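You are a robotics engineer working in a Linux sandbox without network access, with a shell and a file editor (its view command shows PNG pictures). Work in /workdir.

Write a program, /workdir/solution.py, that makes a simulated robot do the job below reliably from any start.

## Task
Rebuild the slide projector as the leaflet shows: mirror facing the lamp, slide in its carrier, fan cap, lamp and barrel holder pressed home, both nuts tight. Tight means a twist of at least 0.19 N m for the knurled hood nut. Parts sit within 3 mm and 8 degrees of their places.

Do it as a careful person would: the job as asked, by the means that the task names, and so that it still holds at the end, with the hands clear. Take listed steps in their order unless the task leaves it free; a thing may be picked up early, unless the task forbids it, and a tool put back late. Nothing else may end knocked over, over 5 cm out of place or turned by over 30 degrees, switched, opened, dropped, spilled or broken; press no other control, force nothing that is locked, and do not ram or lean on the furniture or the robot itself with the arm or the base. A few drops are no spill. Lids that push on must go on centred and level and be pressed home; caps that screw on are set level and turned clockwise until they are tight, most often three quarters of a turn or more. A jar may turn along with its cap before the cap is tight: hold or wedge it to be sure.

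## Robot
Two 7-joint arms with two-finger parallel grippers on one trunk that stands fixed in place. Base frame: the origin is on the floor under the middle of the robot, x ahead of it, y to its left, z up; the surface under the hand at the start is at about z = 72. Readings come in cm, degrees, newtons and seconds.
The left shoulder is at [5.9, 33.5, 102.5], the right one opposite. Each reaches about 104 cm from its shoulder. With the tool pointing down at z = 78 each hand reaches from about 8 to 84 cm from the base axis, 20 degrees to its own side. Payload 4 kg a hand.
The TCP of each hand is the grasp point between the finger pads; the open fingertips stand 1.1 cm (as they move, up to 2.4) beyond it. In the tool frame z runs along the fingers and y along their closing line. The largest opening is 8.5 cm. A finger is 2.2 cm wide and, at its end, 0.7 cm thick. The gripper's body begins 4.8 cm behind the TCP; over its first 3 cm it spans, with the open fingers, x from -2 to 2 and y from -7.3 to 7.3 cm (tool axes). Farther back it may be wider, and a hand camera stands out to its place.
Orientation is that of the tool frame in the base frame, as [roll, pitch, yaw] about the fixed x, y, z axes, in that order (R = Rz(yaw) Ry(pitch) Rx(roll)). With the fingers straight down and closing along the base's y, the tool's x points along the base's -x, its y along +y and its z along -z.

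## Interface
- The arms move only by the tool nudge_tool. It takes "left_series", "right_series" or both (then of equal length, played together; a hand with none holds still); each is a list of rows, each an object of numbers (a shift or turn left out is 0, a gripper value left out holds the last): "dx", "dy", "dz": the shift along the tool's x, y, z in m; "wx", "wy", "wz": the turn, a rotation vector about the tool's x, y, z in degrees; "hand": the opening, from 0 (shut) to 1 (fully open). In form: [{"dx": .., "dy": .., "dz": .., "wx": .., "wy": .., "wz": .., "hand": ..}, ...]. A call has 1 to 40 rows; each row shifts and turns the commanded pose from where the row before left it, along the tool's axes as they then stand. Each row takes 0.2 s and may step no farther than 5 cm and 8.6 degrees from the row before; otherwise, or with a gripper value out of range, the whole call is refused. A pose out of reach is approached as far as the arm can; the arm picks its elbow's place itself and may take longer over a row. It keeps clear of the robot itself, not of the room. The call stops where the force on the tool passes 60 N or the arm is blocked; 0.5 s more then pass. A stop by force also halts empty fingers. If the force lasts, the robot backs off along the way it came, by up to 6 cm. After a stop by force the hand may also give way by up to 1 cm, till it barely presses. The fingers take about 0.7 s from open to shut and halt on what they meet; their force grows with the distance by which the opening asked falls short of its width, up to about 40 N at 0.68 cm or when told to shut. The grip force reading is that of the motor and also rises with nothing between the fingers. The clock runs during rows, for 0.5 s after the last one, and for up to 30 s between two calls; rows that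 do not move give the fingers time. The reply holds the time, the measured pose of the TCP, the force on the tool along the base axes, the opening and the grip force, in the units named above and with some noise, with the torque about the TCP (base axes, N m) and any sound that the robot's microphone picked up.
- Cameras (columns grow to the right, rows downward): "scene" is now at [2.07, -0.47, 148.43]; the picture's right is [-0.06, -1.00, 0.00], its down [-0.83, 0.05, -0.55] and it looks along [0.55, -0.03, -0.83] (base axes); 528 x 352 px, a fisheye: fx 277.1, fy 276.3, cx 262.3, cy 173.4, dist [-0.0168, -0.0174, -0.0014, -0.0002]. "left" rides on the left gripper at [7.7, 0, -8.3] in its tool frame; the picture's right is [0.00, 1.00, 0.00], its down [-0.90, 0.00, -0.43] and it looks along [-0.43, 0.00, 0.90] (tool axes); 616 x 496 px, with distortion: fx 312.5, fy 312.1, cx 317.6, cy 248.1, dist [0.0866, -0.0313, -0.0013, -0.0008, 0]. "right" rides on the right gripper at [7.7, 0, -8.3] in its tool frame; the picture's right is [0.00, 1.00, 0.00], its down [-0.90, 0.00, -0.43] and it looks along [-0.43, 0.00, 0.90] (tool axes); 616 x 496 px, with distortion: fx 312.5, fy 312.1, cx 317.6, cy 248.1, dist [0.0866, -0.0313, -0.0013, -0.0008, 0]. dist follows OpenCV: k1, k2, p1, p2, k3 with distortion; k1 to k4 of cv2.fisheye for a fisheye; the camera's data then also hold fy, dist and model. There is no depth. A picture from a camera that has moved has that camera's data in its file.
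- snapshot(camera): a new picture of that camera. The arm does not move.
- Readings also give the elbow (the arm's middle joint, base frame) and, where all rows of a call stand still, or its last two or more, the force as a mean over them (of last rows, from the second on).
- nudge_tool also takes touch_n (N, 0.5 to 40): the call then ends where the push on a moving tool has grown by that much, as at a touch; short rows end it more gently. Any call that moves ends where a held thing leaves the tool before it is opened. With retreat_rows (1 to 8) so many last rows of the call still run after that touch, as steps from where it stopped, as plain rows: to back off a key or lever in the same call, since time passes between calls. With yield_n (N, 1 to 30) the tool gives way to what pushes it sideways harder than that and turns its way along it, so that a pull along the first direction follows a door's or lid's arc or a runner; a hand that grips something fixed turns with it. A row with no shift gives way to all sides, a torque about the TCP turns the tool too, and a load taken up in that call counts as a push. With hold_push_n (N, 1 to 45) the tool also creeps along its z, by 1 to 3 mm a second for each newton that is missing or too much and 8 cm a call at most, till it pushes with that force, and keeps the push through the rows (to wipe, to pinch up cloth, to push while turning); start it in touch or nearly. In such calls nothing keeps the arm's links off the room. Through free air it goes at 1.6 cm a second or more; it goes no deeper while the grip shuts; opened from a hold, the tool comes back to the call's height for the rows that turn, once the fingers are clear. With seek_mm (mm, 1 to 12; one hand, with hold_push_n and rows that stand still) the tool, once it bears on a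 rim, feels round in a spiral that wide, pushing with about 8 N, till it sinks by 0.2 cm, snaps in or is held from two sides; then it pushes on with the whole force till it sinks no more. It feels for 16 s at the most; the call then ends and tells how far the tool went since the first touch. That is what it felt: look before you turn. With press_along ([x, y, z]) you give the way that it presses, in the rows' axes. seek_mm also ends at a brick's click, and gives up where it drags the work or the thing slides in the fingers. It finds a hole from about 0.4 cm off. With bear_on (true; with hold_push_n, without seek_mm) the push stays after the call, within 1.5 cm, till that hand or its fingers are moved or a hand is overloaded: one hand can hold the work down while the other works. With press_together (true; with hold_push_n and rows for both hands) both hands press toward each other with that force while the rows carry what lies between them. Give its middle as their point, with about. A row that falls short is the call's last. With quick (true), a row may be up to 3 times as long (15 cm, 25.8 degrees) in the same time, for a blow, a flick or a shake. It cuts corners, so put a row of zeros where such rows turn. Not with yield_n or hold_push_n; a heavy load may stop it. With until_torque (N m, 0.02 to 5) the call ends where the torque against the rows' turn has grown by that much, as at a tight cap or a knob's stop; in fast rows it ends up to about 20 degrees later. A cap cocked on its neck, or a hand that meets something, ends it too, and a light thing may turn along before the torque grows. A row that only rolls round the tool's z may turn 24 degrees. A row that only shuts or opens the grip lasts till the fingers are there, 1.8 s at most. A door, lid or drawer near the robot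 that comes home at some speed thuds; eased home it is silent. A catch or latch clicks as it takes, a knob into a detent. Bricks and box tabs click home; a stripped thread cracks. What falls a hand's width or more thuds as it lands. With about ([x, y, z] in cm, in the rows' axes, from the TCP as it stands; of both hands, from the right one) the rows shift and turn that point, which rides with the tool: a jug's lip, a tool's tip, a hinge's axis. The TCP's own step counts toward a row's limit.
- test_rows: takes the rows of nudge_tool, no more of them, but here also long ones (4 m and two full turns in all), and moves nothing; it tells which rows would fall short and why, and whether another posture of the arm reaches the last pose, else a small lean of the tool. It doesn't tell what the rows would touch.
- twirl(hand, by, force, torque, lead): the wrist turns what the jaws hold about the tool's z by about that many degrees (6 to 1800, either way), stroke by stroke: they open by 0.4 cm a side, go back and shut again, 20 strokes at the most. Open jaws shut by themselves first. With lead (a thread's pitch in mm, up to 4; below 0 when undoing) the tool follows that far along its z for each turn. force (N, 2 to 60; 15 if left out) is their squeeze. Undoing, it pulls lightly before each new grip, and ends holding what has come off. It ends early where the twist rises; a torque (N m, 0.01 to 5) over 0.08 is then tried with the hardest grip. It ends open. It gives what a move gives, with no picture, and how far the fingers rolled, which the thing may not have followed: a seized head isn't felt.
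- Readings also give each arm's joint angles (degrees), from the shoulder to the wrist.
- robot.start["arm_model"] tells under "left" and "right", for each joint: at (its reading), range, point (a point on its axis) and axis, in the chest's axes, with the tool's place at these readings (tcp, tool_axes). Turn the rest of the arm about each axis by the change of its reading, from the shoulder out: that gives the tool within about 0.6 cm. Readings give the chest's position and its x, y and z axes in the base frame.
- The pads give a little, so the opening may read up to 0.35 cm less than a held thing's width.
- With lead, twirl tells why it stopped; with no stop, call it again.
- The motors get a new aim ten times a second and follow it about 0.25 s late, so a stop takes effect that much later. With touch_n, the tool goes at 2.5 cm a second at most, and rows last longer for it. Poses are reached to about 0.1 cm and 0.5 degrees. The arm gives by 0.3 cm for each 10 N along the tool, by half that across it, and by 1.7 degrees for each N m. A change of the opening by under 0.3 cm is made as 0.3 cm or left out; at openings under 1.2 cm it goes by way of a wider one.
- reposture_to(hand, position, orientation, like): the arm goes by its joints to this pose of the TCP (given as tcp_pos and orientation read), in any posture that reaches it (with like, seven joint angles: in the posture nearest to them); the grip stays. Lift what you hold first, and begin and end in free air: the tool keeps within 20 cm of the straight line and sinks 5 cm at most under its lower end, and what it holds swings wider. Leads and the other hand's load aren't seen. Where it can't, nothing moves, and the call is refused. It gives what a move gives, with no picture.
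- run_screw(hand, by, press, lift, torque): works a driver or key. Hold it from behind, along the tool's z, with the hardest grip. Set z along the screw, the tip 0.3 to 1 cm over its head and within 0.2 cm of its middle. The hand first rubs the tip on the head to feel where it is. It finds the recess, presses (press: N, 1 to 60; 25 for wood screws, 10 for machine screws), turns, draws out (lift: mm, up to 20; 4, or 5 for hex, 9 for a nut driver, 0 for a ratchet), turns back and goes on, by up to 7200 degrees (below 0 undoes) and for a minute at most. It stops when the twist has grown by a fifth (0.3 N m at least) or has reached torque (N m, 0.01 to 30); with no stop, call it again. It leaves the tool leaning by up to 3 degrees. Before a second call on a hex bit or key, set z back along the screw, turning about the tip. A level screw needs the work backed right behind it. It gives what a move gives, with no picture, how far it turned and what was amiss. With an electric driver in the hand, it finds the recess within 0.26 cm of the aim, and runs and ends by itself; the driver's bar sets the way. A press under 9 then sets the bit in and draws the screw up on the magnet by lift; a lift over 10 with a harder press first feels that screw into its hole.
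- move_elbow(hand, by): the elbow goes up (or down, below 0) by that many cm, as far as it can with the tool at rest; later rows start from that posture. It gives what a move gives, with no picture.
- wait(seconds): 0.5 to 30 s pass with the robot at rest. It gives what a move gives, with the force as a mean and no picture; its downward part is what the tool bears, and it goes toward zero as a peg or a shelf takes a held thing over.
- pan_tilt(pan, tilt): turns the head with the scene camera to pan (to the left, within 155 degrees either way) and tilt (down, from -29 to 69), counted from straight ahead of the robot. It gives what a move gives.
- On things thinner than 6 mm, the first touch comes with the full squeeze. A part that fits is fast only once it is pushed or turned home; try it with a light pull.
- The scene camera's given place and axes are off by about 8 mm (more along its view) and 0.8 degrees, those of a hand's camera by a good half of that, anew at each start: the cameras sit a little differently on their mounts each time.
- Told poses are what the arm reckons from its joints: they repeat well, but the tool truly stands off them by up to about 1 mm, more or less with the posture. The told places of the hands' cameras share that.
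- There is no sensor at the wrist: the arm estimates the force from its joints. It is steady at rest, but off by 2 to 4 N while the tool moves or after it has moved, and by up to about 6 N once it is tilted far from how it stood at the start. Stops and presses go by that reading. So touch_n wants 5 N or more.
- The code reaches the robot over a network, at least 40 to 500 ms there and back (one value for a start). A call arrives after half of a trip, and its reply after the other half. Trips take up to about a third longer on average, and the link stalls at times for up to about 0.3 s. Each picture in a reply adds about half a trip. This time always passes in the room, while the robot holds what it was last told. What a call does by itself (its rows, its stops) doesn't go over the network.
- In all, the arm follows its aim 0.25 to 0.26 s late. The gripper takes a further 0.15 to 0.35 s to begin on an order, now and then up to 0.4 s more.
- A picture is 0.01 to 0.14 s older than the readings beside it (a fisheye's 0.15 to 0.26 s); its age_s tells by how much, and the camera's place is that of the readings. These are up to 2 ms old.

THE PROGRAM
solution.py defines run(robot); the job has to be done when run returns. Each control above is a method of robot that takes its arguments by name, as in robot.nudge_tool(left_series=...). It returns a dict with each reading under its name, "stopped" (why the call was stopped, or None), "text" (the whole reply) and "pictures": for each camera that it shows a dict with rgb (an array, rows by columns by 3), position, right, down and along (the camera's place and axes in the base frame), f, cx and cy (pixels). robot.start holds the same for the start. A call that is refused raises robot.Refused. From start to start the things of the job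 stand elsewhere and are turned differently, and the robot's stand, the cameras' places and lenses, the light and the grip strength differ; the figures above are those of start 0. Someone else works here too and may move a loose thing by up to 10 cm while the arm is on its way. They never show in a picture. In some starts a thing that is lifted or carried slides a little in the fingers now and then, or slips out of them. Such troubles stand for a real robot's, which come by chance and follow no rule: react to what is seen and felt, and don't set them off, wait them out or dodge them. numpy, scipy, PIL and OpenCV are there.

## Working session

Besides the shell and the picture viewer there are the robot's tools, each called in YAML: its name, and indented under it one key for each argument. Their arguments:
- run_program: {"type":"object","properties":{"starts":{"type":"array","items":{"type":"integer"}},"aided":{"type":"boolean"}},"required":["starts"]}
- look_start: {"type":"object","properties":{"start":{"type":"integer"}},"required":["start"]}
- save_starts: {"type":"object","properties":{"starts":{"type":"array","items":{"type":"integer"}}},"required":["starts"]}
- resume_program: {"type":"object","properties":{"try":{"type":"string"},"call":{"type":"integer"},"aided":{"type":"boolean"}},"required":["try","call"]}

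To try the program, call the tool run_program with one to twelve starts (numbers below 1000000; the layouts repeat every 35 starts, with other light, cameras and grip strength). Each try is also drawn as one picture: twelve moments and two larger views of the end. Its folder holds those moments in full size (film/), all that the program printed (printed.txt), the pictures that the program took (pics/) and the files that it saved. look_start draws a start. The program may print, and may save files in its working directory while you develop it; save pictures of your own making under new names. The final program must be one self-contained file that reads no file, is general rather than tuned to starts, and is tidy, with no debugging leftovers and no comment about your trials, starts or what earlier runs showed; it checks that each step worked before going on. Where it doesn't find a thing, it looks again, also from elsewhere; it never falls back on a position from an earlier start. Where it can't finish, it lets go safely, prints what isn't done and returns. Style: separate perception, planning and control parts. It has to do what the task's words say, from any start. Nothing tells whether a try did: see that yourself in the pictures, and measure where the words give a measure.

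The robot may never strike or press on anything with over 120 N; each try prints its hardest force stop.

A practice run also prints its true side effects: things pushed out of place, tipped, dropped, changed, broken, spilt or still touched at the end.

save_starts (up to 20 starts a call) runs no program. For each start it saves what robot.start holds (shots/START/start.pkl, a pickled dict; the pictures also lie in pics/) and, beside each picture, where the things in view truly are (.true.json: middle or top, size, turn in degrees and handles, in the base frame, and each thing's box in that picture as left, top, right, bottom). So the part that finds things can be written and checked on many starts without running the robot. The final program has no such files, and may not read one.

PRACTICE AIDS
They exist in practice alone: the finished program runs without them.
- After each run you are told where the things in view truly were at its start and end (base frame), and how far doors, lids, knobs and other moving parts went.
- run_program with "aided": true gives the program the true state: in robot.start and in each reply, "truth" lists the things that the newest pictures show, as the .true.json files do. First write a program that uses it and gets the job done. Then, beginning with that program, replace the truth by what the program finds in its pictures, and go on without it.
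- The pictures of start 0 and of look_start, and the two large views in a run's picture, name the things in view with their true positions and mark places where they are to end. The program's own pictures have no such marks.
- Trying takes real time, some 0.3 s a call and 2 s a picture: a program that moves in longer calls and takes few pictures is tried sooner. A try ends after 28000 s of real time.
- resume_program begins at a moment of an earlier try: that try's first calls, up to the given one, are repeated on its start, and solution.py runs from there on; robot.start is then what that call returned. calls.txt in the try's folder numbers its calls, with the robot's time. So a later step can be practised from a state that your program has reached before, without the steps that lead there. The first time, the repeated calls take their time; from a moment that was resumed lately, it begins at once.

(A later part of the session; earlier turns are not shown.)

```bash
cd /workdir; ls; ls src dev; wc -l src/*; cat dev/build.sh; cp -r src dev/src_035; awk 'length>120{print FILENAME": "FNR}' src/*.py
```

```text
dev
pics
runs
shots
solution.py
src
start0
dev:
ba0.py
base.pkl
base2.pkl
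base3.pkl
build.sh
cam.py
core.py
core_023.py
core_027.py
cs.pkl
cs.py
cs2.py
dbg.py
dimfit.py
drops.py
e.py
e1.py
e2.py
e3.py
e4.py
e5.py
ed.py
fitbase.py
fitbase3.py
fitboard.py
fitfing.py
fitparts.py
fitparts2.py
fitparts3.py
fp.py
gt.pkl
gt.py
ins.py
lg.sh
lib0.py
ls.py
lv.py
m.png
m1.png
mc.pkl
mc.py
mc2.pkl
mc2.py
mc3.py
mont.py
nb.py
o1.txt
o2.txt
ortho.py
r.png
rackM.pkl
resume.txt
seats.pkl
slides.pkl
src_021
src_022
src_023
src_024
src_026
src_027
src_028
src_029
st.sh
sv.py
t.py
t1.py
t10.py
t11.py
t12.py
t13.py
t14.py
t15.py
t16.py
t17.py
t18.py
t19.py
t2.py
t20.py
t21.py
t22.py
t23.py
t24.py
t3.py
t4.py
t5.py
t6.py
t7.py
t8.py
t9.py
tab.py
tab.txt
tp.py
ts.py
x1.py
x2.py
x3.py

src:
00_head.py
10_geometry.py
20_shapes.py
30_edges.py
35_colours.py
40_search.py
45_world.py
50_kinematics.py
55_ways.py
60_grasps.py
70_arm.py
75_rig.py
80_hands.py
90_job.py
    23 src/00_head.py
   211 src/10_geometry.py
   257 src/20_shapes.py
   247 src/30_edges.py
   111 src/35_colours.py
   300 src/40_search.py
    54 src/45_world.py
    83 src/50_kinematics.py
   131 src/55_ways.py
   238 src/60_grasps.py
   107 src/70_arm.py
   163 src/75_rig.py
   237 src/80_hands.py
   121 src/90_job.py
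  2283 total
#!/bin/bash
# build.sh [extra files] -> solution.py ; always also dev/core.py (importable)
cd /workdir; cat src/*.py > dev/core.py; cat dev/core.py "$@" > solution.py
```

```bash
cd /workdir; cat src/00_head.py src/10_geometry.py src/20_shapes.py
```

```text
"""Rebuild the slide projector in the order of its leaflet.

The file has five parts:
  geometry    poses, convex solids and the shapes of the parts, the base and the gripper
  perception  finds those shapes in the hand cameras' pictures and fits their poses
  planning    arm kinematics, clearances and the choice of hand, grasp and way
  control     moves the arms, picks parts up and seats them
  job         the leaflet's steps, each checked before the next begins

Lengths are in cm, angles in degrees, forces in newtons; poses are 4 x 4 matrices.
"""
from copy import copy
from dataclasses import dataclass
from functools import cached_property, lru_cache
from itertools import chain, product

import cv2
import numpy as np
from scipy.ndimage import gaussian_filter1d
from scipy.optimize import linear_sum_assignment
from scipy.spatial import ConvexHull
from scipy.spatial.transform import Rotation


# ======================================================================================
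# Geometry: poses and solids
# ======================================================================================

X, Y, Z = np.eye(3)


def unit(v):
    v = np.asarray(v, float)
    return v / np.maximum(np.linalg.norm(v, axis=-1, keepdims=True), 1e-12)


def pose_of(position=(0, 0, 0), rotation=None):
    pose = np.eye(4)
    pose[:3, 3] = position
    if rotation is not None:
        pose[:3, :3] = rotation
    return pose


def shift(x=0.0, y=0.0, z=0.0):
    return pose_of((x, y, z))


def turn(axis, degrees=1.0):
    """The rotation by the rotation vector axis * degrees, as a pose."""
    return pose_of(rotation=Rotation.from_rotvec(np.multiply(axis, degrees), degrees=True).as_matrix())


def inverse(pose):
    return pose_of(-pose[:3, 3] @ pose[:3, :3], pose[:3, :3].T)


def apply(pose, points):
    return np.asarray(points, float) @ pose[:3, :3].T + pose[:3, 3]


def rotation_vector(pose):
    return Rotation.from_matrix(pose[..., :3, :3]).as_rotvec(degrees=True)


def offset_between(start, end):
    """Shift and rotation vector, in the outer frame's axes, that take start to end."""
    return np.r_[end[:3, 3] - start[:3, 3], rotation_vector(end[:3, :3] @ start[:3, :3].T)]


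def offset_by(pose, offset):
    """The pose shifted and turned about its own origin; undoes offset_between."""
    return pose_of(pose[:3, 3] + offset[:3], turn(offset[3:])[:3, :3] @ pose[:3, :3])


def apart(a, b):
    """Distance and angle between two poses."""
    offset = offset_between(a, b)
    return np.linalg.norm(offset[:3]), np.linalg.norm(offset[3:])


def angle_between(a, b):
    return np.degrees(np.arccos(np.clip(unit(a) @ unit(b), -1, 1)))


class Solid:
    """The convex hull of some points, in one colour."""

    def __init__(self, points, colour):
        self.points, self.colour = np.asarray(points, float), colour
        self.low, self.high = self.points.min(0), self.points.max(0)
        self.hull = ConvexHull(self.points)
        _, first = np.unique(self.hull.equations.round(4) + 0.0, axis=0, return_index=True)
        self.planes = self.hull.equations[first]

    def edges(self):
        """Each edge as its two corners' indices and the normals of its two faces."""
        normals = self.hull.equations[:, :3]
        for face, (corners, neighbours) in enumerate(zip(self.hull.simplices, self.hull.neighbors)):
            for k, other in enumerate(neighbours):
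                if other > face and normals[face] @ normals[other] < 0.9999:
                    yield corners[k - 1], corners[k - 2], normals[face], normals[other]


def box(xs, ys, zs, colour):
    """A box from its extents; a single number stands for plus and minus that much."""
    return Solid(list(product(*[(-e, e) if np.isscalar(e) else e for e in (xs, ys, zs)])), colour)


def rounded_box(xs, ys, zs, radius, colour):
    core = box(xs, ys, zs, colour).points
    inward = np.sign(core.mean(0) - core)
    arc = np.radians([0, 30, 60, 89.5])
    ball = np.array([(np.cos(a) * np.cos(b), np.cos(a) * np.sin(b), np.sin(a)) for a, b in product(arc, arc)])
    return Solid((core[:, None] + inward[:, None] * radius * (1 - ball)).reshape(-1, 3), colour)


def prism(xs, section, colour):
    """A section of (y, z) corners, drawn out along x."""
    return Solid([(x, y, z) for x in xs for y, z in section], colour)


def lathe(profile, colour, at=(0, 0), sides=32):
    """A body of revolution about an upright axis, from (z, radius) pairs."""
    angles = np.arange(sides) * 2 * np.pi / sides
    return Solid([(at[0] + r * np.cos(a), at[1] + r * np.sin(a), z) for z, r in profile for a in angles], colour)


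def rod(zs, radius, colour, at=(0, 0), sides=32):
    return lathe([(z, radius) for z in zs], colour, at, sides)


def disc(z, radius, colour="hole", at=(0, 0)):
    """A hole or a pane, drawn as a flat disc on a face."""
    return rod((z - 0.012, z + 0.012), radius, colour, at, sides=24)


def moved(pose, solids):
    return [Solid(apply(pose, s.points), s.colour) for s in solids]


def mirrored(solids):
    """The solids together with their mirror images across y = 0."""
    return solids + [Solid(s.points * (1, -1, 1), s.colour) for s in solids]


class Shape:
    """A union of solids, with points sampled along its edges and over its skin."""

    def __init__(self, solids, spacing):
        self.solids, self.spacing = solids, spacing
        self.planes = np.vstack([s.planes for s in solids])
        self.firsts = np.cumsum([0] + [len(s.planes) for s in solids[:-1]])
        self.colours = np.array([s.colour for s in solids])
        self.centres = np.array([s.points.mean(0) for s in solids])
        self.corners = np.vstack([s.points for s in solids])
        self.middle = (self.corners.min(0) + self.corners.max(0)) / 2
        self.half_size = self.corners.max(0) - self.middle
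        self.radius = np.linalg.norm(self.corners - self.middle, axis=1).max()

    def depths(self, points):
        """How far each point lies outside each solid; below zero it is inside."""
        return np.maximum.reduceat(points @ self.planes[:, :3].T + self.planes[:, 3], self.firsts, axis=1)

    def distance(self, points):
        return self.depths(points).min(1)

    def gap_to(self, points, enough):
        """The least distance of any of the points, counted up to enough."""
        points = points[(abs(points - self.middle) < self.half_size + enough).all(1)]
        for solid in self.solids:
            near = points[((points > solid.low - max(enough, 0)) & (points < solid.high + max(enough, 0))).all(1)]
            if len(near):
                enough = min(enough, (near @ solid.planes[:, :3].T + solid.planes[:, 3]).max(1).min())
        return enough

    def hides(self, eye, points, margin):
        """Whether the shape, grown by margin, stands between the eye and each point."""
        normals = self.planes[:, :3].astype(np.float32)
        at_eye = (normals @ eye + self.planes[:, 3] - margin).astype(np.float32)
        slope = (points - eye).astype(np.float32) @ normals.T
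        slope[slope == 0] = 1e-9
        crossing = -at_eye / slope
        enter = np.maximum.reduceat(np.where(slope < 0, crossing, 0), self.firsts, axis=1)
        leave = np.minimum.reduceat(np.where(slope > 0, crossing, 1), self.firsts, axis=1)
        return (np.maximum(enter, 0) < np.minimum(leave, 1)).any(1)

    @cached_property
    def outline(self):
        """Edge samples: points, tangents, the normals on both sides, lengths and solids."""
        rows = []
        for index, solid in enumerate(self.solids):
            for a, b, left, right in solid.edges():
                start, run = solid.points[a], solid.points[b] - solid.points[a]
                length = np.linalg.norm(run)
                count = max(1, round(length / self.spacing))
                if length > 0.03:
                    rows += [np.r_[start + run * (k + 0.5) / count, run / length, left, right, length / count, index]
                             for k in range(count)]
        rows = np.array(rows)
        keep = self.distance(rows[:, :3]) > -0.02
        for face, other in ((rows[:, 6:9], rows[:, 9:12]), (rows[:, 9:12], rows[:, 6:9])):
            beyond = rows[:, :3] + 0.04 * unit(other - face * (other * face).sum(1, keepdims=True))
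            same_colour = self.colours[rows[:, 13].astype(int), None] == self.colours
            goes_on = ((self.depths(beyond - 0.005 * face) < 0) & same_colour).any(1)
            sharp = (face * other).sum(1) < 0.8
            keep &= ~(sharp & goes_on & (self.distance(beyond + 0.005 * face) > 0))
        rows = rows[keep]
        return rows[:, :3], rows[:, 3:6], rows[:, 6:9], rows[:, 9:12], rows[:, 12], rows[:, 13].astype(int)

    @cached_property
    def skin(self):
        """Points spread evenly over the outside, with their normals and colours."""
        random = np.random.default_rng(0)
        points, normals, colours = [], [], []
        for solid in self.solids:
            triangles = solid.points[solid.hull.simplices]
            sides = triangles[:, 1:] - triangles[:, :1]
            areas = np.linalg.norm(np.cross(sides[:, 0], sides[:, 1]), axis=1) / 2
            count = int(areas.sum() / (1.5 * self.spacing) ** 2) + 1
            chosen = np.searchsorted(np.cumsum(areas), (np.arange(count) + 0.5) / count * areas.sum())
            points.append(np.einsum("nk,nkd->nd", random.dirichlet((1, 1, 1), count), triangles[chosen]))
            normals.append(solid.hull.equations[chosen, :3])
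            colours += [solid.colour] * count
        points, normals = np.vstack(points), np.vstack(normals)
        outside = self.distance(points + 0.005 * normals) > 0
        return points[outside], normals[outside], np.array(colours)[outside]

    @cached_property
    def cloud(self):
        """Surface points for judging clearances, edges first, about 0.25 cm apart or wider."""
        points = np.vstack([self.outline[0], self.skin[0]])
        _, first = np.unique(np.floor(points / 0.25).astype(int), axis=0, return_index=True)
        return points[first]


# ======================================================================================
# Geometry: the gripper, the kit and the bench
# ======================================================================================

FULL_GAP = 8.5


def fingertip(gap):
    """How far the fingertips stand beyond the TCP at this opening."""
    return np.interp(gap, (0, 1.72, 3.43, 5.12, 6.83, 8.51), (2.41, 2.41, 2.30, 2.07, 1.66, 1.08))


def pad_solids(gap):
    face, tip = gap / 2, fingertip(gap)
    corner = [(0.62 + 0.48 * np.cos(a), tip - 0.48 + 0.48 * np.sin(a)) for a in np.radians([0, 22.5, 45, 67.5, 90])]
    profile = [(side * x, z) for side in (-1, 1) for x, z in corner + [(1.1, tip - 3.74)]]
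    return mirrored([Solid([(x, y, z) for x, z in profile for y in ys], colour)
                     for ys, colour in (((face, face + 0.15), "black"), ((face + 0.15, face + 0.66), "grey"))])


def hand_solids(gap):
    """The gripper behind its pads, with camera and wrist, in the tool frame."""
    face, tip = gap / 2, fingertip(gap)
    knuckle = np.interp(gap, (0, FULL_GAP), (5.4, 7.3))
    finger = [prism((-0.75, 0.75), [(face + 0.66, tip - 0.6), (face + 1.25, tip - 1.3), (face + 1.3, tip - 4.2),
                                    (face + 0.66, tip - 4.2)], "black"),
              prism((-0.9, 0.9), [(face + 0.1, tip - 3.8), (face + 1.35, tip - 3.6), (face + 2.8, tip - 5.2),
                                  (face + 2.8, tip - 6.2), (face + 0.1, tip - 5.6)], "black"),
              prism((-1.45, 1.45), [(face + 1.7, tip - 4.9), (face + 2.8, tip - 4.7), (knuckle, -6.2), (knuckle, -9.5),
                                    (face + 1.7, -9.5)], "black"),
              prism((-2, 2), [(face, tip - 5.7), (face + 1.2, tip - 5.4), (3.2, -8.5), (0.5, -8.5),
                              (0.5, -6.8)], "black")]
    return mirrored(finger) + [box(2, 4.2, (-9, -5.2), "black"), rod((-15, -7.8), 4.1, "black", sides=12),
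                               rod((-35, -15), 4.9, "white", sides=12), box((-5.5, -3), 2.8, (-12.2, -8), "black"),
                               box((3, 7.7), 4.9, (-16.7, -13.1), "white")]


@lru_cache(maxsize=None)
def _gripper(gap, with_camera):
    camera = [box((6.4, 9.8), 1.5, (-13.5, -8.1), "black")] if with_camera else []
    return Shape(pad_solids(gap) + hand_solids(gap) + camera, 1.0)


def gripper(gap, with_camera=True):
    return _gripper(round(float(gap), 1), with_camera)


OPEN_PADS = Shape(pad_solids(8.51), 0.2)
OPEN_HAND = Shape(hand_solids(8.51), 1.0)


@dataclass(frozen=True)
class Pinch:
    """A way to hold a part: across an axis of that width, at one of some points."""
    across: tuple
    width: float
    points: tuple
    cost: float = 0.0


@dataclass(frozen=True, eq=False)
class Kind:
    """What is known of a thing beforehand."""
    name: str
    shape: Shape
    mark: str = None            # the colour by which it is looked for
    downs: tuple = (-Z,)        # its own directions that may point down when it lies still
    folds: int = 1              # it is the same after a turn of 360 / folds degrees about its z
    pinches: tuple = ()
    rolls: bool = False         # it is round about its z, or nearly
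    tips: tuple = ()            # more directions that may point down when it is let go: it then tips upright

    @cached_property
    def alike(self):
        return [turn(Z, 360 * k / self.folds) for k in range(self.folds)]


ROUND = 24
MAKESHIFT = 40      # the cost of a grasp that is only good enough to get a part out of a tight spot


def on_axis(*heights):
    return tuple((0, 0, z) for z in heights)


def tilted(degrees):
    """The direction that points down when an upright thing leans by so much."""
    return turn(Y, -degrees)[:3, :3] @ -Z


def channels(xs, ys, zs, colour):
    """Two upright U channels that face each other across y = 0."""
    (inner, outer), (lips, web, back) = xs, ys
    return mirrored([box(outer, (web, back), zs, colour), box((inner, outer), (lips, web), zs, colour),
                     box((-outer, -inner), (lips, web), zs, colour)])


def cradle(half_length, zs, colour):
    foot, floor, lips = zs
    return [box(half_length, 2.06, (foot, floor), colour)] + mirrored(
        [prism((-half_length, half_length), [(0.92, floor), (2.06, floor), (2.06, lips)], colour)])


def facing_x(x, z, solids):
    return moved(shift(x, 0, z) @ turn(Y, 90), solids)


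# The base's x runs from the fan to the barrel; its origin is on the table under its middle.
DECK, OPTICAL_AXIS = 3.02, 6.52
FAN_X, POST_X, POST_Y, LAMP_X, CARRIER_X, CRADLE_X = -10.0, -11.0, 3.4, -3.4, 6.8, 11.2
MIRROR_X, BRASS_X, GREEN_X, STEEL_X = -6.2, -0.5, 1.7, 3.9


def base_solids():
    """The base with its spindle, posts, socket, slots and cradle."""
    slot = [box(0.75, 2.93, (DECK, 4.02), "black")] + channels((0.34, 0.75), (2.05, 2.54, 2.93), (4.02, 5.88), "black")
    lug = Solid([(a * r, b * r, z) for a, b in product((-1, 1), repeat=2)
                 for z, r in ((DECK, 0.53), (3.8, 0.53), (4.2, 0.25))], "grey")
    solids = [rounded_box(14.75, 5.62, (0.38, DECK), 0.57, "grey"),
              box((8.8, 10.35), (-5.92, -5.62), (1.12, 2.03), "red"),
              box((-7.78, 1.29), (-5.64, -5.62), (0.92, 2.34), "label"),
              rod((DECK, 4.1), 1.41, "black", (FAN_X, 0)),
              lathe([(4.1, 0.3), (7.36, 0.3), (7.48, 0.18)], "steel", (FAN_X, 0), 16),
              rod((DECK, 4.31), 1.42, "white", (LAMP_X, 0)),
              Solid([(x, y, z) for y in (-1.39, 1.39)
                     for x, z in ((8.03, DECK), (8.47, DECK), (8.47, 5.24), (8.18, 5.66), (8.03, 5.66))], "grey")]
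    solids += mirrored([disc(4.31, 0.18, at=(LAMP_X, 0.6)),
                        rod((DECK, 10.48), 0.5, "steel", (POST_X, POST_Y), 24),
                        lathe([(10.48, 0.31), (11.63, 0.31), (11.83, 0.16)], "steel", (POST_X, POST_Y), 16),
                        box((CRADLE_X - 0.8, CRADLE_X + 0.8), (2.06, 3.52), (DECK, 4.99), "grey"),
                        disc(4.99, 0.31, at=(CRADLE_X, 2.8))]
                       + moved(shift(-13.08, 3.98), [lug]) + moved(shift(4.33, 3.98), [lug]))
    solids += moved(shift(CARRIER_X), channels((0.74, 1.14), (2.74, 3.24, 3.64), (DECK, 5.09), "grey"))
    solids += moved(shift(CRADLE_X), cradle(2.02, (DECK, 4.53, 5.64), "grey"))
    for x in (MIRROR_X, BRASS_X, GREEN_X, STEEL_X):
        solids += moved(shift(x), slot)
    return solids


def board_solids():
    solids = [box(7.98, 12.47, (0, 1), "wood"), box((3, 5.95), (4, 11.87), (1, 2.35), "wood"),
              box((2.72, 6.31), (-2.97, 0.61), (1, 2.27), "wood")]
    solids += moved(shift(-3.58, 1.01) @ turn(Z, 90), channels((0.74, 1.14), (2.74, 3.24, 3.64), (1, 2.1), "wood"))
    return solids + moved(shift(-4.2, 8.82), cradle(2.0, (1, 1.58, 2.68), "wood"))


RACK_SLOTS = [(shift(3.1 * k, 0, 3.7), 0.35 if k else 0.2) for k in range(-2, 3)]      # poses and half widths


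def rack_solids():
    solids = [box(7.78, 3.59, (0, 1.18), "wood")]
    for slot, half in RACK_SLOTS:
        solids += moved(shift(slot[0, 3]), channels((half, half + 0.39), (2.1, 2.57, 2.95), (1.18, 2.48), "wood"))
    return solids


def bench_solids():
    """The wall, the other kits with their leaflets and the floor before the table, in the frame of the base."""
    leaflet = [(24.3, 0), (39.4, 26.3), (44.5, 0)]
    return ([prism(xs, leaflet, "white") for xs in ((-95, -52), (51.3, 95))]
            + [box(95, (45, 55), (0, 60), "white"), box(95, (-90, -34), (0, 0.4), "black"),
               box((-61, -41.5), (-8.4, 8.4), (0, 1.2), "wood"), box((-61, -42.3), (-7.5, 7.5), (1.2, 4.2), "steel"),
               box((-65, -43), (11.8, 15.8), (0, 3.2), "red"), box((-95, -63), (-9, 21), (0, 10), "green"),
               box((42.8, 95), (-8.6, 11.7), (0, 1.05), "wood"), box((44.2, 52), (-8, 10.5), (1.05, 4), "red"),
               box((47.5, 95), (-8, 14), (4, 16), "steel")])


def wheel_solids():
    blade = [box((0.75, 2.33), 0.1, (0.3, 1.21), "red")]
    return ([rod((0, 0.3), 2.39, "red"), rod((0.3, 2.38), 0.8, "red", sides=24), disc(2.38, 0.34), disc(0, 0.34)]
            + [solid for k in range(8) for solid in moved(turn(Z, 45 * k), blade)])


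def lamp_solids():
    dome = [(4.4 + 1.2 * np.sin(a), 1.21 * np.cos(a)) for a in np.radians([0, 15, 30, 45, 60, 75, 88])]
    return ([rod((0, 1.16), 1.2, "steel"), rod((1.16, 4.4), 1.15, "glass"), lathe(dome, "blue")]
            + mirrored([lathe([(0, 0.18), (-0.85, 0.18), (-1.0, 0.09)], "brass", (0, 0.6), 12)]))


def hood_solids():
    return ([box(9.42, 4.88, (0, 7.83), "teal"), box((-2.03, 3.55), 1.97, (7.83, 9.8), "chimney")]
            + mirrored([disc(7.83, 0.33, at=(-6.72, POST_Y))]) + facing_x(9.42, 3.6, [disc(0, 1.7)]))


def nut_solids():
    return [rod((0, 0.58), 0.7, "black"), rod((0.58, 1.46), 1.21, "black"), disc(1.46, 0.31), disc(0, 0.31)]


def carrier_solids():
    return [box(0.7, 3.18, (0, 0.84), "orange")] + channels((0.2, 0.7), (1.82, 2.55, 3.18), (0.84, 4.45), "orange")


def barrel_solids():
    return [rod((0, 4.8), 1.96, "black"), rod((4.8, 6.1), 2.39, "steel"), disc(6.1, 1.68, "pane")]


def holder_solids():
    leg = box(0.67, (2.41, 3.18), (0, 3.58), "brass")
    peg = lathe([(0, 0.29), (-1.05, 0.29), (-1.15, 0.2)], "steel", (0, 2.8), 16)
    return [box(0.67, 3.18, (3.58, 4.29), "brass")] + mirrored([leg, peg])


def plate(name, colour, panes, thickness=0.6):
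    """A square frame whose x is square to its faces."""
    shape = Shape([box(thickness / 2, 2.49, 2.49, colour)] + panes, 0.15)
    beside = 0.58 - thickness / 2
    edges = Pinch(Y, 5.0, on_axis(1.4, 2.0) + tuple((x, 0, z) for x in (beside, -beside) for z in (1.4, 0)))
    return Kind(name, shape, colour, downs=(X, -X, -Z), pinches=(edges,))


def round_panes(*xs):
    return [pane for x in xs for pane in facing_x(x, 0, [disc(0, 1.94, "pane")])]


BASE = Kind("projector base", Shape(base_solids(), 0.3), "grey")
BOARD = Kind("parts board", Shape(board_solids(), 0.35), "wood")
RACK = Kind("lens rack", Shape(rack_solids(), 0.25), "wood", folds=2)
LEAFLET = Kind("leaflet", Shape([prism((-21.1, 21.1), [(-9.7, 0), (5.2, 26.4), (9.7, 0)], "white")], 0.8))
BENCH = Kind("bench", Shape(bench_solids(), 0.8))

WHEEL = Kind("fan wheel", Shape(wheel_solids(), 0.15), "red", downs=(-Z, tilted(146), Z), folds=8, rolls=True,
             pinches=(Pinch(Y, 1.6, on_axis(2.0, 2.4)), Pinch(Y, 4.76, on_axis(0.6, 0, 0.2), cost=3)),
             tips=(tilted(30), tilted(58)))
CAP = Kind("fan cap", Shape([lathe([(0, 0.8), (1.1, 0.8), (1.18, 0.7)], "white"), disc(0, 0.3)], 0.1), "white",
           downs=(-Z, Z, X), folds=ROUND, rolls=True,
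           pinches=(Pinch(Y, 1.6, on_axis(0.85, 0.6, 0.3, 0, 1.15)), Pinch(Z, 1.18, on_axis(0.59), cost=4)))
LAMP = Kind("lamp", Shape(lamp_solids(), 0.15), "blue",
            downs=tuple(turn(Z, a)[:3, 0] for a in (0, 45, 90, 135)), folds=2, rolls=True,
            pinches=(*[Pinch(turn(Z, a)[:3, 1], 2.3, on_axis(3.2, 2.4), cost=0.004 * min(a, 180 - a))
                       for a in range(0, 180, 10)],
                     *[Pinch(turn(Z, a)[:3, 1], 2.3, on_axis(1.6, 4.0, 0.6), cost=MAKESHIFT)
                       for a in range(0, 180, 15)],
                     Pinch(Z, 6.6, on_axis(2.3), cost=6)))
LAMP_BODY, LAMP_PINS = Shape(LAMP.shape.solids[:3], 0.3), Shape(LAMP.shape.solids[3:], 0.06)
MIRROR = plate("mirror", "black", round_panes(0.3))
BRASS_LENS = plate("brass-framed lens", "brass", round_panes(0.3, -0.3))
GREEN_FILTER = plate("green heat filter", "green", round_panes(0.3, -0.3))
STEEL_LENS = plate("steel-framed lens", "steel", round_panes(0.3, -0.3))
SLIDE = plate("slide", "white", [box(0.16, 1.75, 1.2, "picture")], 0.3)
PLATES = (GREEN_FILTER, BRASS_LENS, MIRROR, SLIDE, STEEL_LENS)
HOOD = Kind("hood", Shape(hood_solids(), 0.3), "teal", downs=(-Z, Y, -Y),
            pinches=(Pinch(X, 5.6, ((0.76, 0, 9.2),)), Pinch(Y, 3.95, ((0.3, 0, 9.2),), cost=2)))
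NUT = Kind("hood nut", Shape(nut_solids(), 0.1), "black", downs=(-Z, Z, X, tilted(48.7)), folds=ROUND, rolls=True,
           pinches=(Pinch(Y, 2.4, on_axis(1.2, 0.9, 0.6)), Pinch(Z, 1.46, on_axis(0.73), cost=4)))
CARRIER = Kind("slide carrier", Shape(carrier_solids(), 0.15), "orange", downs=(-Z, X, Z, Y), folds=2,
               pinches=(Pinch(Y, 6.36, on_axis(3.5, 2.6, 1.0) + ((0.3, 0, 3.5), (-0.3, 0, 3.5))),
                        Pinch(X, 1.4, ((0, 2.7, 3.6), (0, -2.7, 3.6), (0, 0, 0.5)), cost=4),
                        Pinch(Z, 0.84, on_axis(0.42), cost=3), Pinch(-Z, 0.84, on_axis(0.42), cost=3)))
BARREL = Kind("lens barrel", Shape(barrel_solids(), 0.2), "black", downs=(tilted(85), -Z, Z), folds=ROUND, rolls=True,
              pinches=(Pinch(Y, 3.95, on_axis(2.9, 2.0)), Pinch(Y, 4.78, on_axis(5.3), cost=3),
                       Pinch(Z, 6.1, on_axis(3.05), cost=8)))
HOLDER = Kind("barrel holder", Shape(holder_solids(), 0.15), "brass", downs=(X, -Z, Z, Y), folds=2,
              pinches=(Pinch(Y, 6.36, on_axis(3.2, 2.2, 1.2)), Pinch(X, 1.34, on_axis(4.15, 3.9), cost=1),
                       Pinch(Z, 0.71, on_axis(3.93), cost=3), Pinch(-Z, 0.71, on_axis(3.93), cost=3),
                       Pinch(Y, 0.77, ((0, 2.8, 2), (0, -2.8, 2)), cost=4)))
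```

```bash
cd /workdir; cat src/30_edges.py src/35_colours.py
```

```text
# ======================================================================================
# Perception: views and the fitting of a shape's edges to them
# ======================================================================================

CAMERA_IN_TOOL = shift(7.7, 0, -8.35) @ turn(Y, -25.5) @ turn(Z, 90)


class Camera:
    """A hand camera and what has been learnt about its mount and its colours."""

    def __init__(self):
        self.mount = CAMERA_IN_TOOL.copy()
        self.table_rgb = None


class View:
    """One picture of a hand camera, with the tool's pose and opening when it was taken."""

    def __init__(self, picture, camera, tool, gap):
        self.camera, self.tool, self.gap, self.rgb = camera, tool, gap, picture["rgb"]
        self.load = []      # what the hand holds, as screens
        self.soft = cv2.GaussianBlur(np.float32(self.rgb), (0, 0), 0.9)
        self.focal = np.array([picture["f"], picture.get("fy", picture["f"])])
        self.centre = np.array([picture["cx"], picture["cy"]])
        self.distortion = np.array(picture["dist"], float)
        self.size = np.array(self.rgb.shape[1::-1])
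        self.tone = cv2.GaussianBlur(np.sqrt(self.rgb.astype(np.float32) + 6) * 16, (0, 0), 0.6)

    @property
    def pose(self):
        return self.tool @ self.camera.mount

    @property
    def eye(self):
        return self.pose[:3, 3]

    @property
    def fingers(self):
        """The hand as something that hides other things."""
        return gripper(self.gap, with_camera=False), self.tool, 0.06

    def from_tool(self):
        """The same view with the tool's frame for the world's."""
        view = copy(self)
        view.tool = np.eye(4)
        return view

    def project(self, points):
        """Pixels of points; those far outside the field of view get (-100, -100)."""
        local = apply(inverse(self.pose), points)
        x, y = np.moveaxis(local[..., :2] / np.maximum(local[..., 2:], 1e-3), -1, 0)
        k1, k2, p1, p2, k3 = self.distortion
        r2 = np.minimum(x * x + y * y, 2.5)
        gain = 1 + r2 * (k1 + r2 * (k2 + r2 * k3))
        bent = np.stack([x * gain + 2 * p1 * x * y + p2 * (r2 + 2 * x * x),
                         y * gain + 2 * p2 * x * y + p1 * (r2 + 2 * y * y)], -1)
        return np.where(r2[..., None] < 2.5, bent * self.focal + self.centre, -100.0)

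    def inside(self, pixels, border=3):
        return ((pixels >= border) & (pixels < self.size - border)).all(-1)

    def in_sight(self, points, screens):
        seen = self.inside(self.project(points))
        seen[seen] = ~hidden(self.eye, points[seen], screens)
        return seen


def hidden(eye, points, screens):
    """Whether any of the (shape, pose, margin) stands between the eye and each point."""
    covered = np.zeros(len(points), bool)
    for shape, pose, margin in screens:
        index = np.flatnonzero(~covered)
        start, ends = apply(inverse(pose), eye), apply(inverse(pose), points[index])
        run = ends - start
        nearest = np.clip(run @ (shape.middle - start) / (run * run).sum(1), 0, 1)
        near = np.linalg.norm(start + nearest[:, None] * run - shape.middle, axis=1) < shape.radius + 0.3
        if near.any():
            covered[index[near]] = shape.hides(start, ends[near], margin)
    return covered


def sample(image, pixels):
    """An image's values at a (rows, columns, 2) array of pixel positions."""
    pixels = pixels.astype(np.float32)
    return cv2.remap(image, pixels[..., 0], pixels[..., 1], cv2.INTER_LINEAR, borderMode=cv2.BORDER_REPLICATE)


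class Contour:
    """Those edge samples of a posed shape that one view can show."""

    def __init__(self, view, shape, pose, others):
        points, tangents, left, right, lengths, _ = shape.outline
        sight = unit(apply(inverse(pose), view.eye) - points)
        facing_left, facing_right = (left * sight).sum(1), (right * sight).sum(1)
        silhouette = facing_left * facing_right < 0
        crease = ((left * right).sum(1) < 0.8) & (facing_left > 0) & (facing_right > 0)
        foreshortening = np.linalg.norm(np.cross(tangents, sight), axis=1)
        index = np.flatnonzero((silhouette | crease) & (foreshortening > 0.25))
        index = index[view.in_sight(apply(pose, points[index] + 0.03 * sight[index]), [(shape, pose, -0.015)] + others)]
        self.view, self.index = view, index
        self.points, self.tangents, self.silhouette = points[index], tangents[index], silhouette[index]
        ranges = np.linalg.norm(apply(pose, self.points) - view.eye, axis=1)
        self.lengths = lengths[index] * foreshortening[index] * view.focal[0] / ranges

    def match(self, pose, reach):
        """Search across each edge, reach pixels either way, for the picture's edge.

        Returns the samples, the pixel shift per cm of their movement, the offsets found
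        in pixels and how much each of them counts.
        """
        view, points = self.view, apply(pose, self.points)
        pixels = view.project(points)
        motion = np.stack([view.project(points + 0.01 * axis) - pixels for axis in (X, Y, Z)], 1) / 0.01
        along = unit(np.einsum("nd,ndk->nk", self.tangents @ pose[:3, :3].T, motion))
        across = along[:, ::-1] * (1, -1)
        step = max(0.5, reach / 10)
        offsets = np.arange(-int(reach / step) - 2, int(reach / step) + 3) * step
        line = pixels[:, None] + offsets[:, None] * across[:, None]
        profile = sum(sample(view.tone, line + side * along[:, None]) for side in (-1.2, 0, 1.2)) / 3
        slope = np.linalg.norm(profile[:, 2:] - profile[:, :-2], axis=2) / (2 * step) * max(1.0, step)
        before, here, after = slope[:, :-2], slope[:, 1:-1], slope[:, 2:]
        peaks = np.where((here >= before) & (here > after), here, 0)
        best = (peaks * np.exp(-0.5 * (offsets[2:-2] / (0.6 * reach)) ** 2)).argmax(1)
        rows = np.arange(len(best))
        before, here, after = before[rows, best], here[rows, best], after[rows, best]
        vertex = np.clip(0.5 * (before - after) / np.minimum(before - 2 * here + after, -1e-6), -0.5, 0.5)
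        contrast = np.maximum(peaks[rows, best] - 2.5, 0)
        weights = contrast / (contrast + 8) * view.inside(pixels)
        return points, np.einsum("ndk,nk->nd", motion, across), offsets[2:-2][best] + vertex * step, weights


def twist_rows(points, pull, origin):
    """How shifts (cm) and turns (degrees) about origin move the points across their edges."""
    return np.c_[pull, np.radians(np.cross(points - origin, pull))]


def solve_robustly(rows, offsets, weights, prior, prior_offset, reach):
    """The step that best explains the offsets, outliers aside."""
    step, spread = np.zeros(rows.shape[1]), max(0.6, reach / 3)
    for width in (2 * spread, spread, spread):
        trust = weights / (1 + ((offsets - rows @ step) / width) ** 2) ** 2
        information = rows.T @ (rows * trust[:, None]) + prior
        step = np.linalg.solve(information, rows.T @ (trust * offsets) + prior @ prior_offset)
    return step


FAINT, LIKELY, SURE = 0.15, 0.3, 0.4        # merits: worth a look if there is no better, worth a look, believed


@dataclass
class Fit:
    """A thing's pose and how well the pictures bear it out."""
    pose: np.ndarray = None
    support: float = 0.0    # the share of the expected edges that the pictures show
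    seen: float = 0.0       # the length of the expected edges, in pixels
    colours: float = 0.0    # how well the pictures' colours agree, from -1 to 1
    footing: float = 1.0    # how well a thing can rest in that pose, from 0 to 1

    @property
    def merit(self):
        return self.support * self.seen / (self.seen + 60) * np.clip(0.5 + self.colours, 0, 1.1) * self.footing

    @property
    def convinces(self):
        """Whether it is good enough by itself; clear edges make up for colours that are lost in the shade."""
        clear_edges = self.support > 0.68 and self.seen > 300 and self.footing > 0.9
        return self.merit > SURE or clear_edges and self.colours > -0.1 - 0.35 * min(self.seen / 1000, 1)

    @property
    def suggests(self):
        """Whether it is worth a closer look, for a thing that may well be just there."""
        return self.support > 0.43 and self.seen > 60 and self.colours > -0.35

    @property
    def confirms(self):
        """Whether close views show the thing that was expected just there, and not its empty seat."""
        return self.suggests and self.support + self.colours > 0.42


def fit_edges(shape, pose, views, spread, reaches, others=(), expected=None):
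    """Move a shape till its edges lie on those of the views.

    The spread tells how far it may be from the expected pose: six numbers, or rows of six
    for as many ways to be off. The reaches are the search widths in pixels, one for each round.
    """
    to_middle, ways = shift(*shape.middle), np.diag(spread) if np.ndim(spread) == 1 else spread
    centred, prior = pose @ to_middle, np.linalg.inv(ways.T @ ways)
    anchor = centred if expected is None else expected @ to_middle
    outlined, support, seen = None, 0.0, 0.0
    for reach in reaches:
        if outlined is None or np.any(np.greater(apart(outlined, pose), (0.6, 3))):
            contours = [Contour(view, shape, pose, [view.fingers, *view.load, *others]) for view in views]
            contours, outlined = [contour for contour in contours if len(contour.points) > 3], pose
        if not contours:
            return Fit(pose)
        points, pull, offsets, weights = map(np.concatenate, zip(*[contour.match(pose, reach) for contour in contours]))
        lengths = np.concatenate([contour.lengths for contour in contours])
        rows = twist_rows(points, pull, centred[:3, 3])
        step = solve_robustly(rows, offsets, weights * lengths / 4, prior, offset_between(centred, anchor), reach)
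        centred = offset_by(centred, step)
        pose, seen = centred @ inverse(to_middle), lengths.sum()
        agreement = np.minimum(2 * weights, 1) * np.exp(-0.5 * ((offsets - rows @ step) / 0.8) ** 2)
        support = (lengths * agreement).sum() / seen
    return Fit(pose, support, seen)


def find_pads(views):
    """Shift the camera on its mount till the open pads lie where its pictures show them."""
    view = views[0].from_tool()
    tone = np.median([v.tone.mean(2) for v in views], 0).astype(np.float32)
    contour = Contour(view, OPEN_PADS, view.tool, [(OPEN_HAND, view.tool, 0)])
    points, tangents = contour.points[contour.silhouette], contour.tangents[contour.silhouette]
    across = unit(view.project(points + 0.01 * tangents) - view.project(points))[:, ::-1] * (2, -2)
    shifts = np.array(list(product(np.arange(-1.6, 1.61, 0.12), repeat=3)))
    scores = []
    for some in np.array_split(shifts, 10):
        pixels = view.project(points - some[:, None])
        scores.append(np.sqrt(abs(sample(tone, pixels + across) - sample(tone, pixels - across))).mean(1))
    view.camera.mount = shift(*shifts[np.concatenate(scores).argmax()]) @ view.camera.mount
    calibrate(views, None, (6, 5, 4, 3, 2))


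def calibrate(views, base_pose, reaches):
    """Fit one camera's mount to the open pads and, if its pose is given, to the base."""
    camera = views[0].camera
    prior = np.diag(1 / np.square([0.5, 0.5, 0.5, 0.4, 0.4, 0.4, 1, 1, 1, 0.1, 0.1, 3]))
    for reach in reaches:
        blocks = []
        for view in views:
            sights = [(OPEN_PADS, view.tool, [(OPEN_HAND, view.tool, 0)])]
            if base_pose is not None:
                sights.append((BASE.shape, base_pose, [view.fingers]))
            for shape, pose, others in sights:
                contour = Contour(view, shape, pose, others)
                if len(contour.points) > 3:
                    points, pull, offsets, weights = contour.match(pose, reach)
                    in_tool = apply(inverse(view.tool), points)
                    by_mount = -twist_rows(in_tool, pull @ view.tool[:3, :3], camera.mount[:3, 3])
                    by_base = twist_rows(points, pull, pose[:3, 3]) * (shape is BASE.shape)
                    blocks.append(np.c_[by_mount, by_base, offsets, weights * contour.lengths / 4])
        table = np.vstack(blocks)
        back = np.r_[offset_between(camera.mount, CAMERA_IN_TOOL), np.zeros(6)]
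        step = solve_robustly(table[:, :12], table[:, 12], table[:, 13], prior, back, reach)
        camera.mount = offset_by(camera.mount, step[:6])
        base_pose = None if base_pose is None else offset_by(base_pose, step[6:])
    return base_pose


# ======================================================================================
# Perception: colours
# ======================================================================================

# Brightness, its spread, red over green and blue over green: logarithms, against the table top.
TINTS = {"table": (-0.03, 0.36, 0.0, 0.0), "wood": (0.25, 0.5, 0.28, -0.3), "brass": (0.3, 0.4, 0.29, -0.7),
         "orange": (0.25, 0.45, 0.68, -0.79), "red": (0.0, 0.45, 1.15, -0.19), "green": (-0.15, 0.45, -0.4, -0.46),
         "teal": (0.0, 0.4, -0.18, -0.05), "blue": (-0.1, 0.5, -0.12, 0.3), "white": (0.68, 0.25, 0.09, -0.09),
         "steel": (0.3, 0.38, 0.1, -0.08), "glass": (0.41, 0.2, 0.09, -0.1), "grey": (-0.5, 0.42, 0.01, 0.05),
         "black": (-0.8, 0.45, 0.06, 0.0), "hole": (-1.5, 0.5, 0.04, 0.02), "chimney": (-0.7, 0.6, 0.02, 0.0)}
LABELS = {colour: k + 1 for k, colour in enumerate(TINTS)}
NEUTRAL = np.array([0.05, -0.02])
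STRAY = 25          # the likelihood of a pixel that shows none of these


def tints(rgb, table_rgb):
    """Brightness and hue; the hue is freed of the warmer light that fills the shade."""
    logs = np.log(rgb / np.float32(table_rgb) + np.float32(0.08))
    brightness = np.maximum(np.maximum(logs[..., 0], logs[..., 1]), logs[..., 2])
    return brightness, logs[..., ::2] - logs[..., 1:2] + (brightness[..., None] - 0.08) * np.float32([0.06, -0.09])


def likelihood(brightness, hue, colour):
    """How well pixels suit a colour; glare and shade mostly change its saturation."""
    level, spread, *centre = TINTS[colour]
    saturation = np.linalg.norm(centre - NEUTRAL)
    along = unit(centre - NEUTRAL + 1e-3)
    widths = (0.03 + 0.25 * saturation, 0.025 + 0.07 * saturation) if colour != "table" else (0.022, 0.017)
    misfit = ((hue - np.float32(centre)) @ np.float32(np.c_[along, along[::-1] * (1, -1)] / widths)) ** 2
    misfit = misfit[..., 0] + misfit[..., 1] + ((brightness - level) / spread) ** 2
    return (1 + misfit / 7) ** -5 / float(spread * widths[0] * widths[1])


def learn_table_colour(views):
    """The commonest hue in the views of one camera is that of the table top."""
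    rgb = np.vstack([view.soft[:int(0.6 * view.size[1]):4, ::4].reshape(-1, 3) for view in views])
    rgb = rgb[(rgb.min(1) > 45) & (rgb.max(1) < 190)]
    hue = np.log(rgb[:, ::2] / rgb[:, 1:2])
    counts, reds, blues = np.histogram2d(*hue.T, bins=80, range=[(-0.4, 0.4)] * 2)
    red, blue = np.unravel_index(cv2.GaussianBlur(counts, (0, 0), 1.2).argmax(), counts.shape)
    near = np.linalg.norm(hue - (reds[red] + 0.005, blues[blue] + 0.005), axis=1) < 0.035
    views[0].camera.table_rgb = np.median(rgb[near], 0)


class Window:
    """A square pinhole cut-out of a view, weighed against what the known things put there."""

    def __init__(self, view, world, without, target, field_of_view, half):
        along = unit(target - view.eye)
        right = unit(np.cross(view.pose[:3, 1], along))
        self.pose = pose_of(view.eye, np.column_stack([right, np.cross(along, right), along]))
        self.half, self.focal = half, half / field_of_view
        columns, rows = np.meshgrid(*[np.arange(-half, half + 1) / self.focal] * 2)
        pixels = view.project(apply(self.pose, np.dstack([columns, rows, np.ones_like(rows)])))
        self.tints = tints(sample(view.soft, pixels), view.camera.table_rgb)

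        blind = self.canvas()
        self.paint(blind, gripper(view.gap, with_camera=False).solids, view.tool)
        for thing in (world.bench, world.leaflet):
            if thing.pose is not None and thing not in without:
                self.paint(blind, thing.kind.shape.solids, thing.pose)
        self.visible = view.inside(pixels) & (cv2.dilate(blind, None) == 0)
        known = self.canvas()
        solids = [(solid, thing.pose) for thing in world.known(without) if self.shows(thing)
                  for solid in thing.kind.shape.solids]
        for solid, pose in sorted(solids, key=lambda entry: apply(entry[1], entry[0].points)[:, 2].max()):
            self.paint(known, [solid], pose, LABELS)
        self.backdrop = likelihood(*self.tints, "table") + sum(
            likelihood(*self.tints, colour) * cv2.dilate(np.uint8(known == label), None)
            for colour, label in LABELS.items() if label in known)
        self.evidence = lru_cache(maxsize=None)(self.weigh)

    def canvas(self, half=None):
        return np.zeros((2 * (half or self.half) + 1,) * 2, np.uint8)

    def shows(self, thing):
        x, y, z = apply(inverse(self.pose), thing.middle)
        return np.hypot(x, y) < 1.42 * z * self.half / self.focal + 1.5 * thing.kind.shape.radius

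    def project(self, points):
        """Pixels, counted from the middle of the window."""
        local = apply(inverse(self.pose), points)
        return local[..., :2] / np.maximum(local[..., 2:], 1) * self.focal

    def paint(self, canvas, solids, pose, labels=None):
        """Fill in the solids, one after the other, cut off 1 cm before the camera."""
        to_camera = inverse(self.pose) @ pose
        for solid in solids:
            points = apply(to_camera, solid.points)
            near = points[:, 2] < 1
            if near.any():
                ahead, run = points[~near, None], points[near] - points[~near, None]
                points = np.vstack([ahead[:, 0], (ahead + run * (1 - ahead[..., 2:]) / run[..., 2:]).reshape(-1, 3)])
            if len(points):
                pixels = np.int32(16 * (points[:, :2] / points[:, 2:] * self.focal + len(canvas) // 2))
                label = labels.get(solid.colour, 0) if labels else 1
                cv2.fillConvexPoly(canvas, cv2.convexHull(pixels), label, shift=4)

    def weigh(self, colour):
        """From 1, where only this colour explains a pixel, to -1, where only the backdrop does."""
        suits = likelihood(*self.tints, colour)
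        return np.float32((suits - self.backdrop) / (suits + self.backdrop + STRAY) * self.visible)

    def stencils(self, shape, pose, half=None):
        """For each colour of the posed shape, the pixels that show it."""
        heights = (shape.centres @ pose[2, :3]).round(2)
        canvas = self.canvas(half)
        self.paint(canvas, [shape.solids[k] for k in heights.argsort(kind="stable")], pose, LABELS)
        return {colour: np.float32(canvas == label) for colour, label in LABELS.items() if colour in shape.colours}
```

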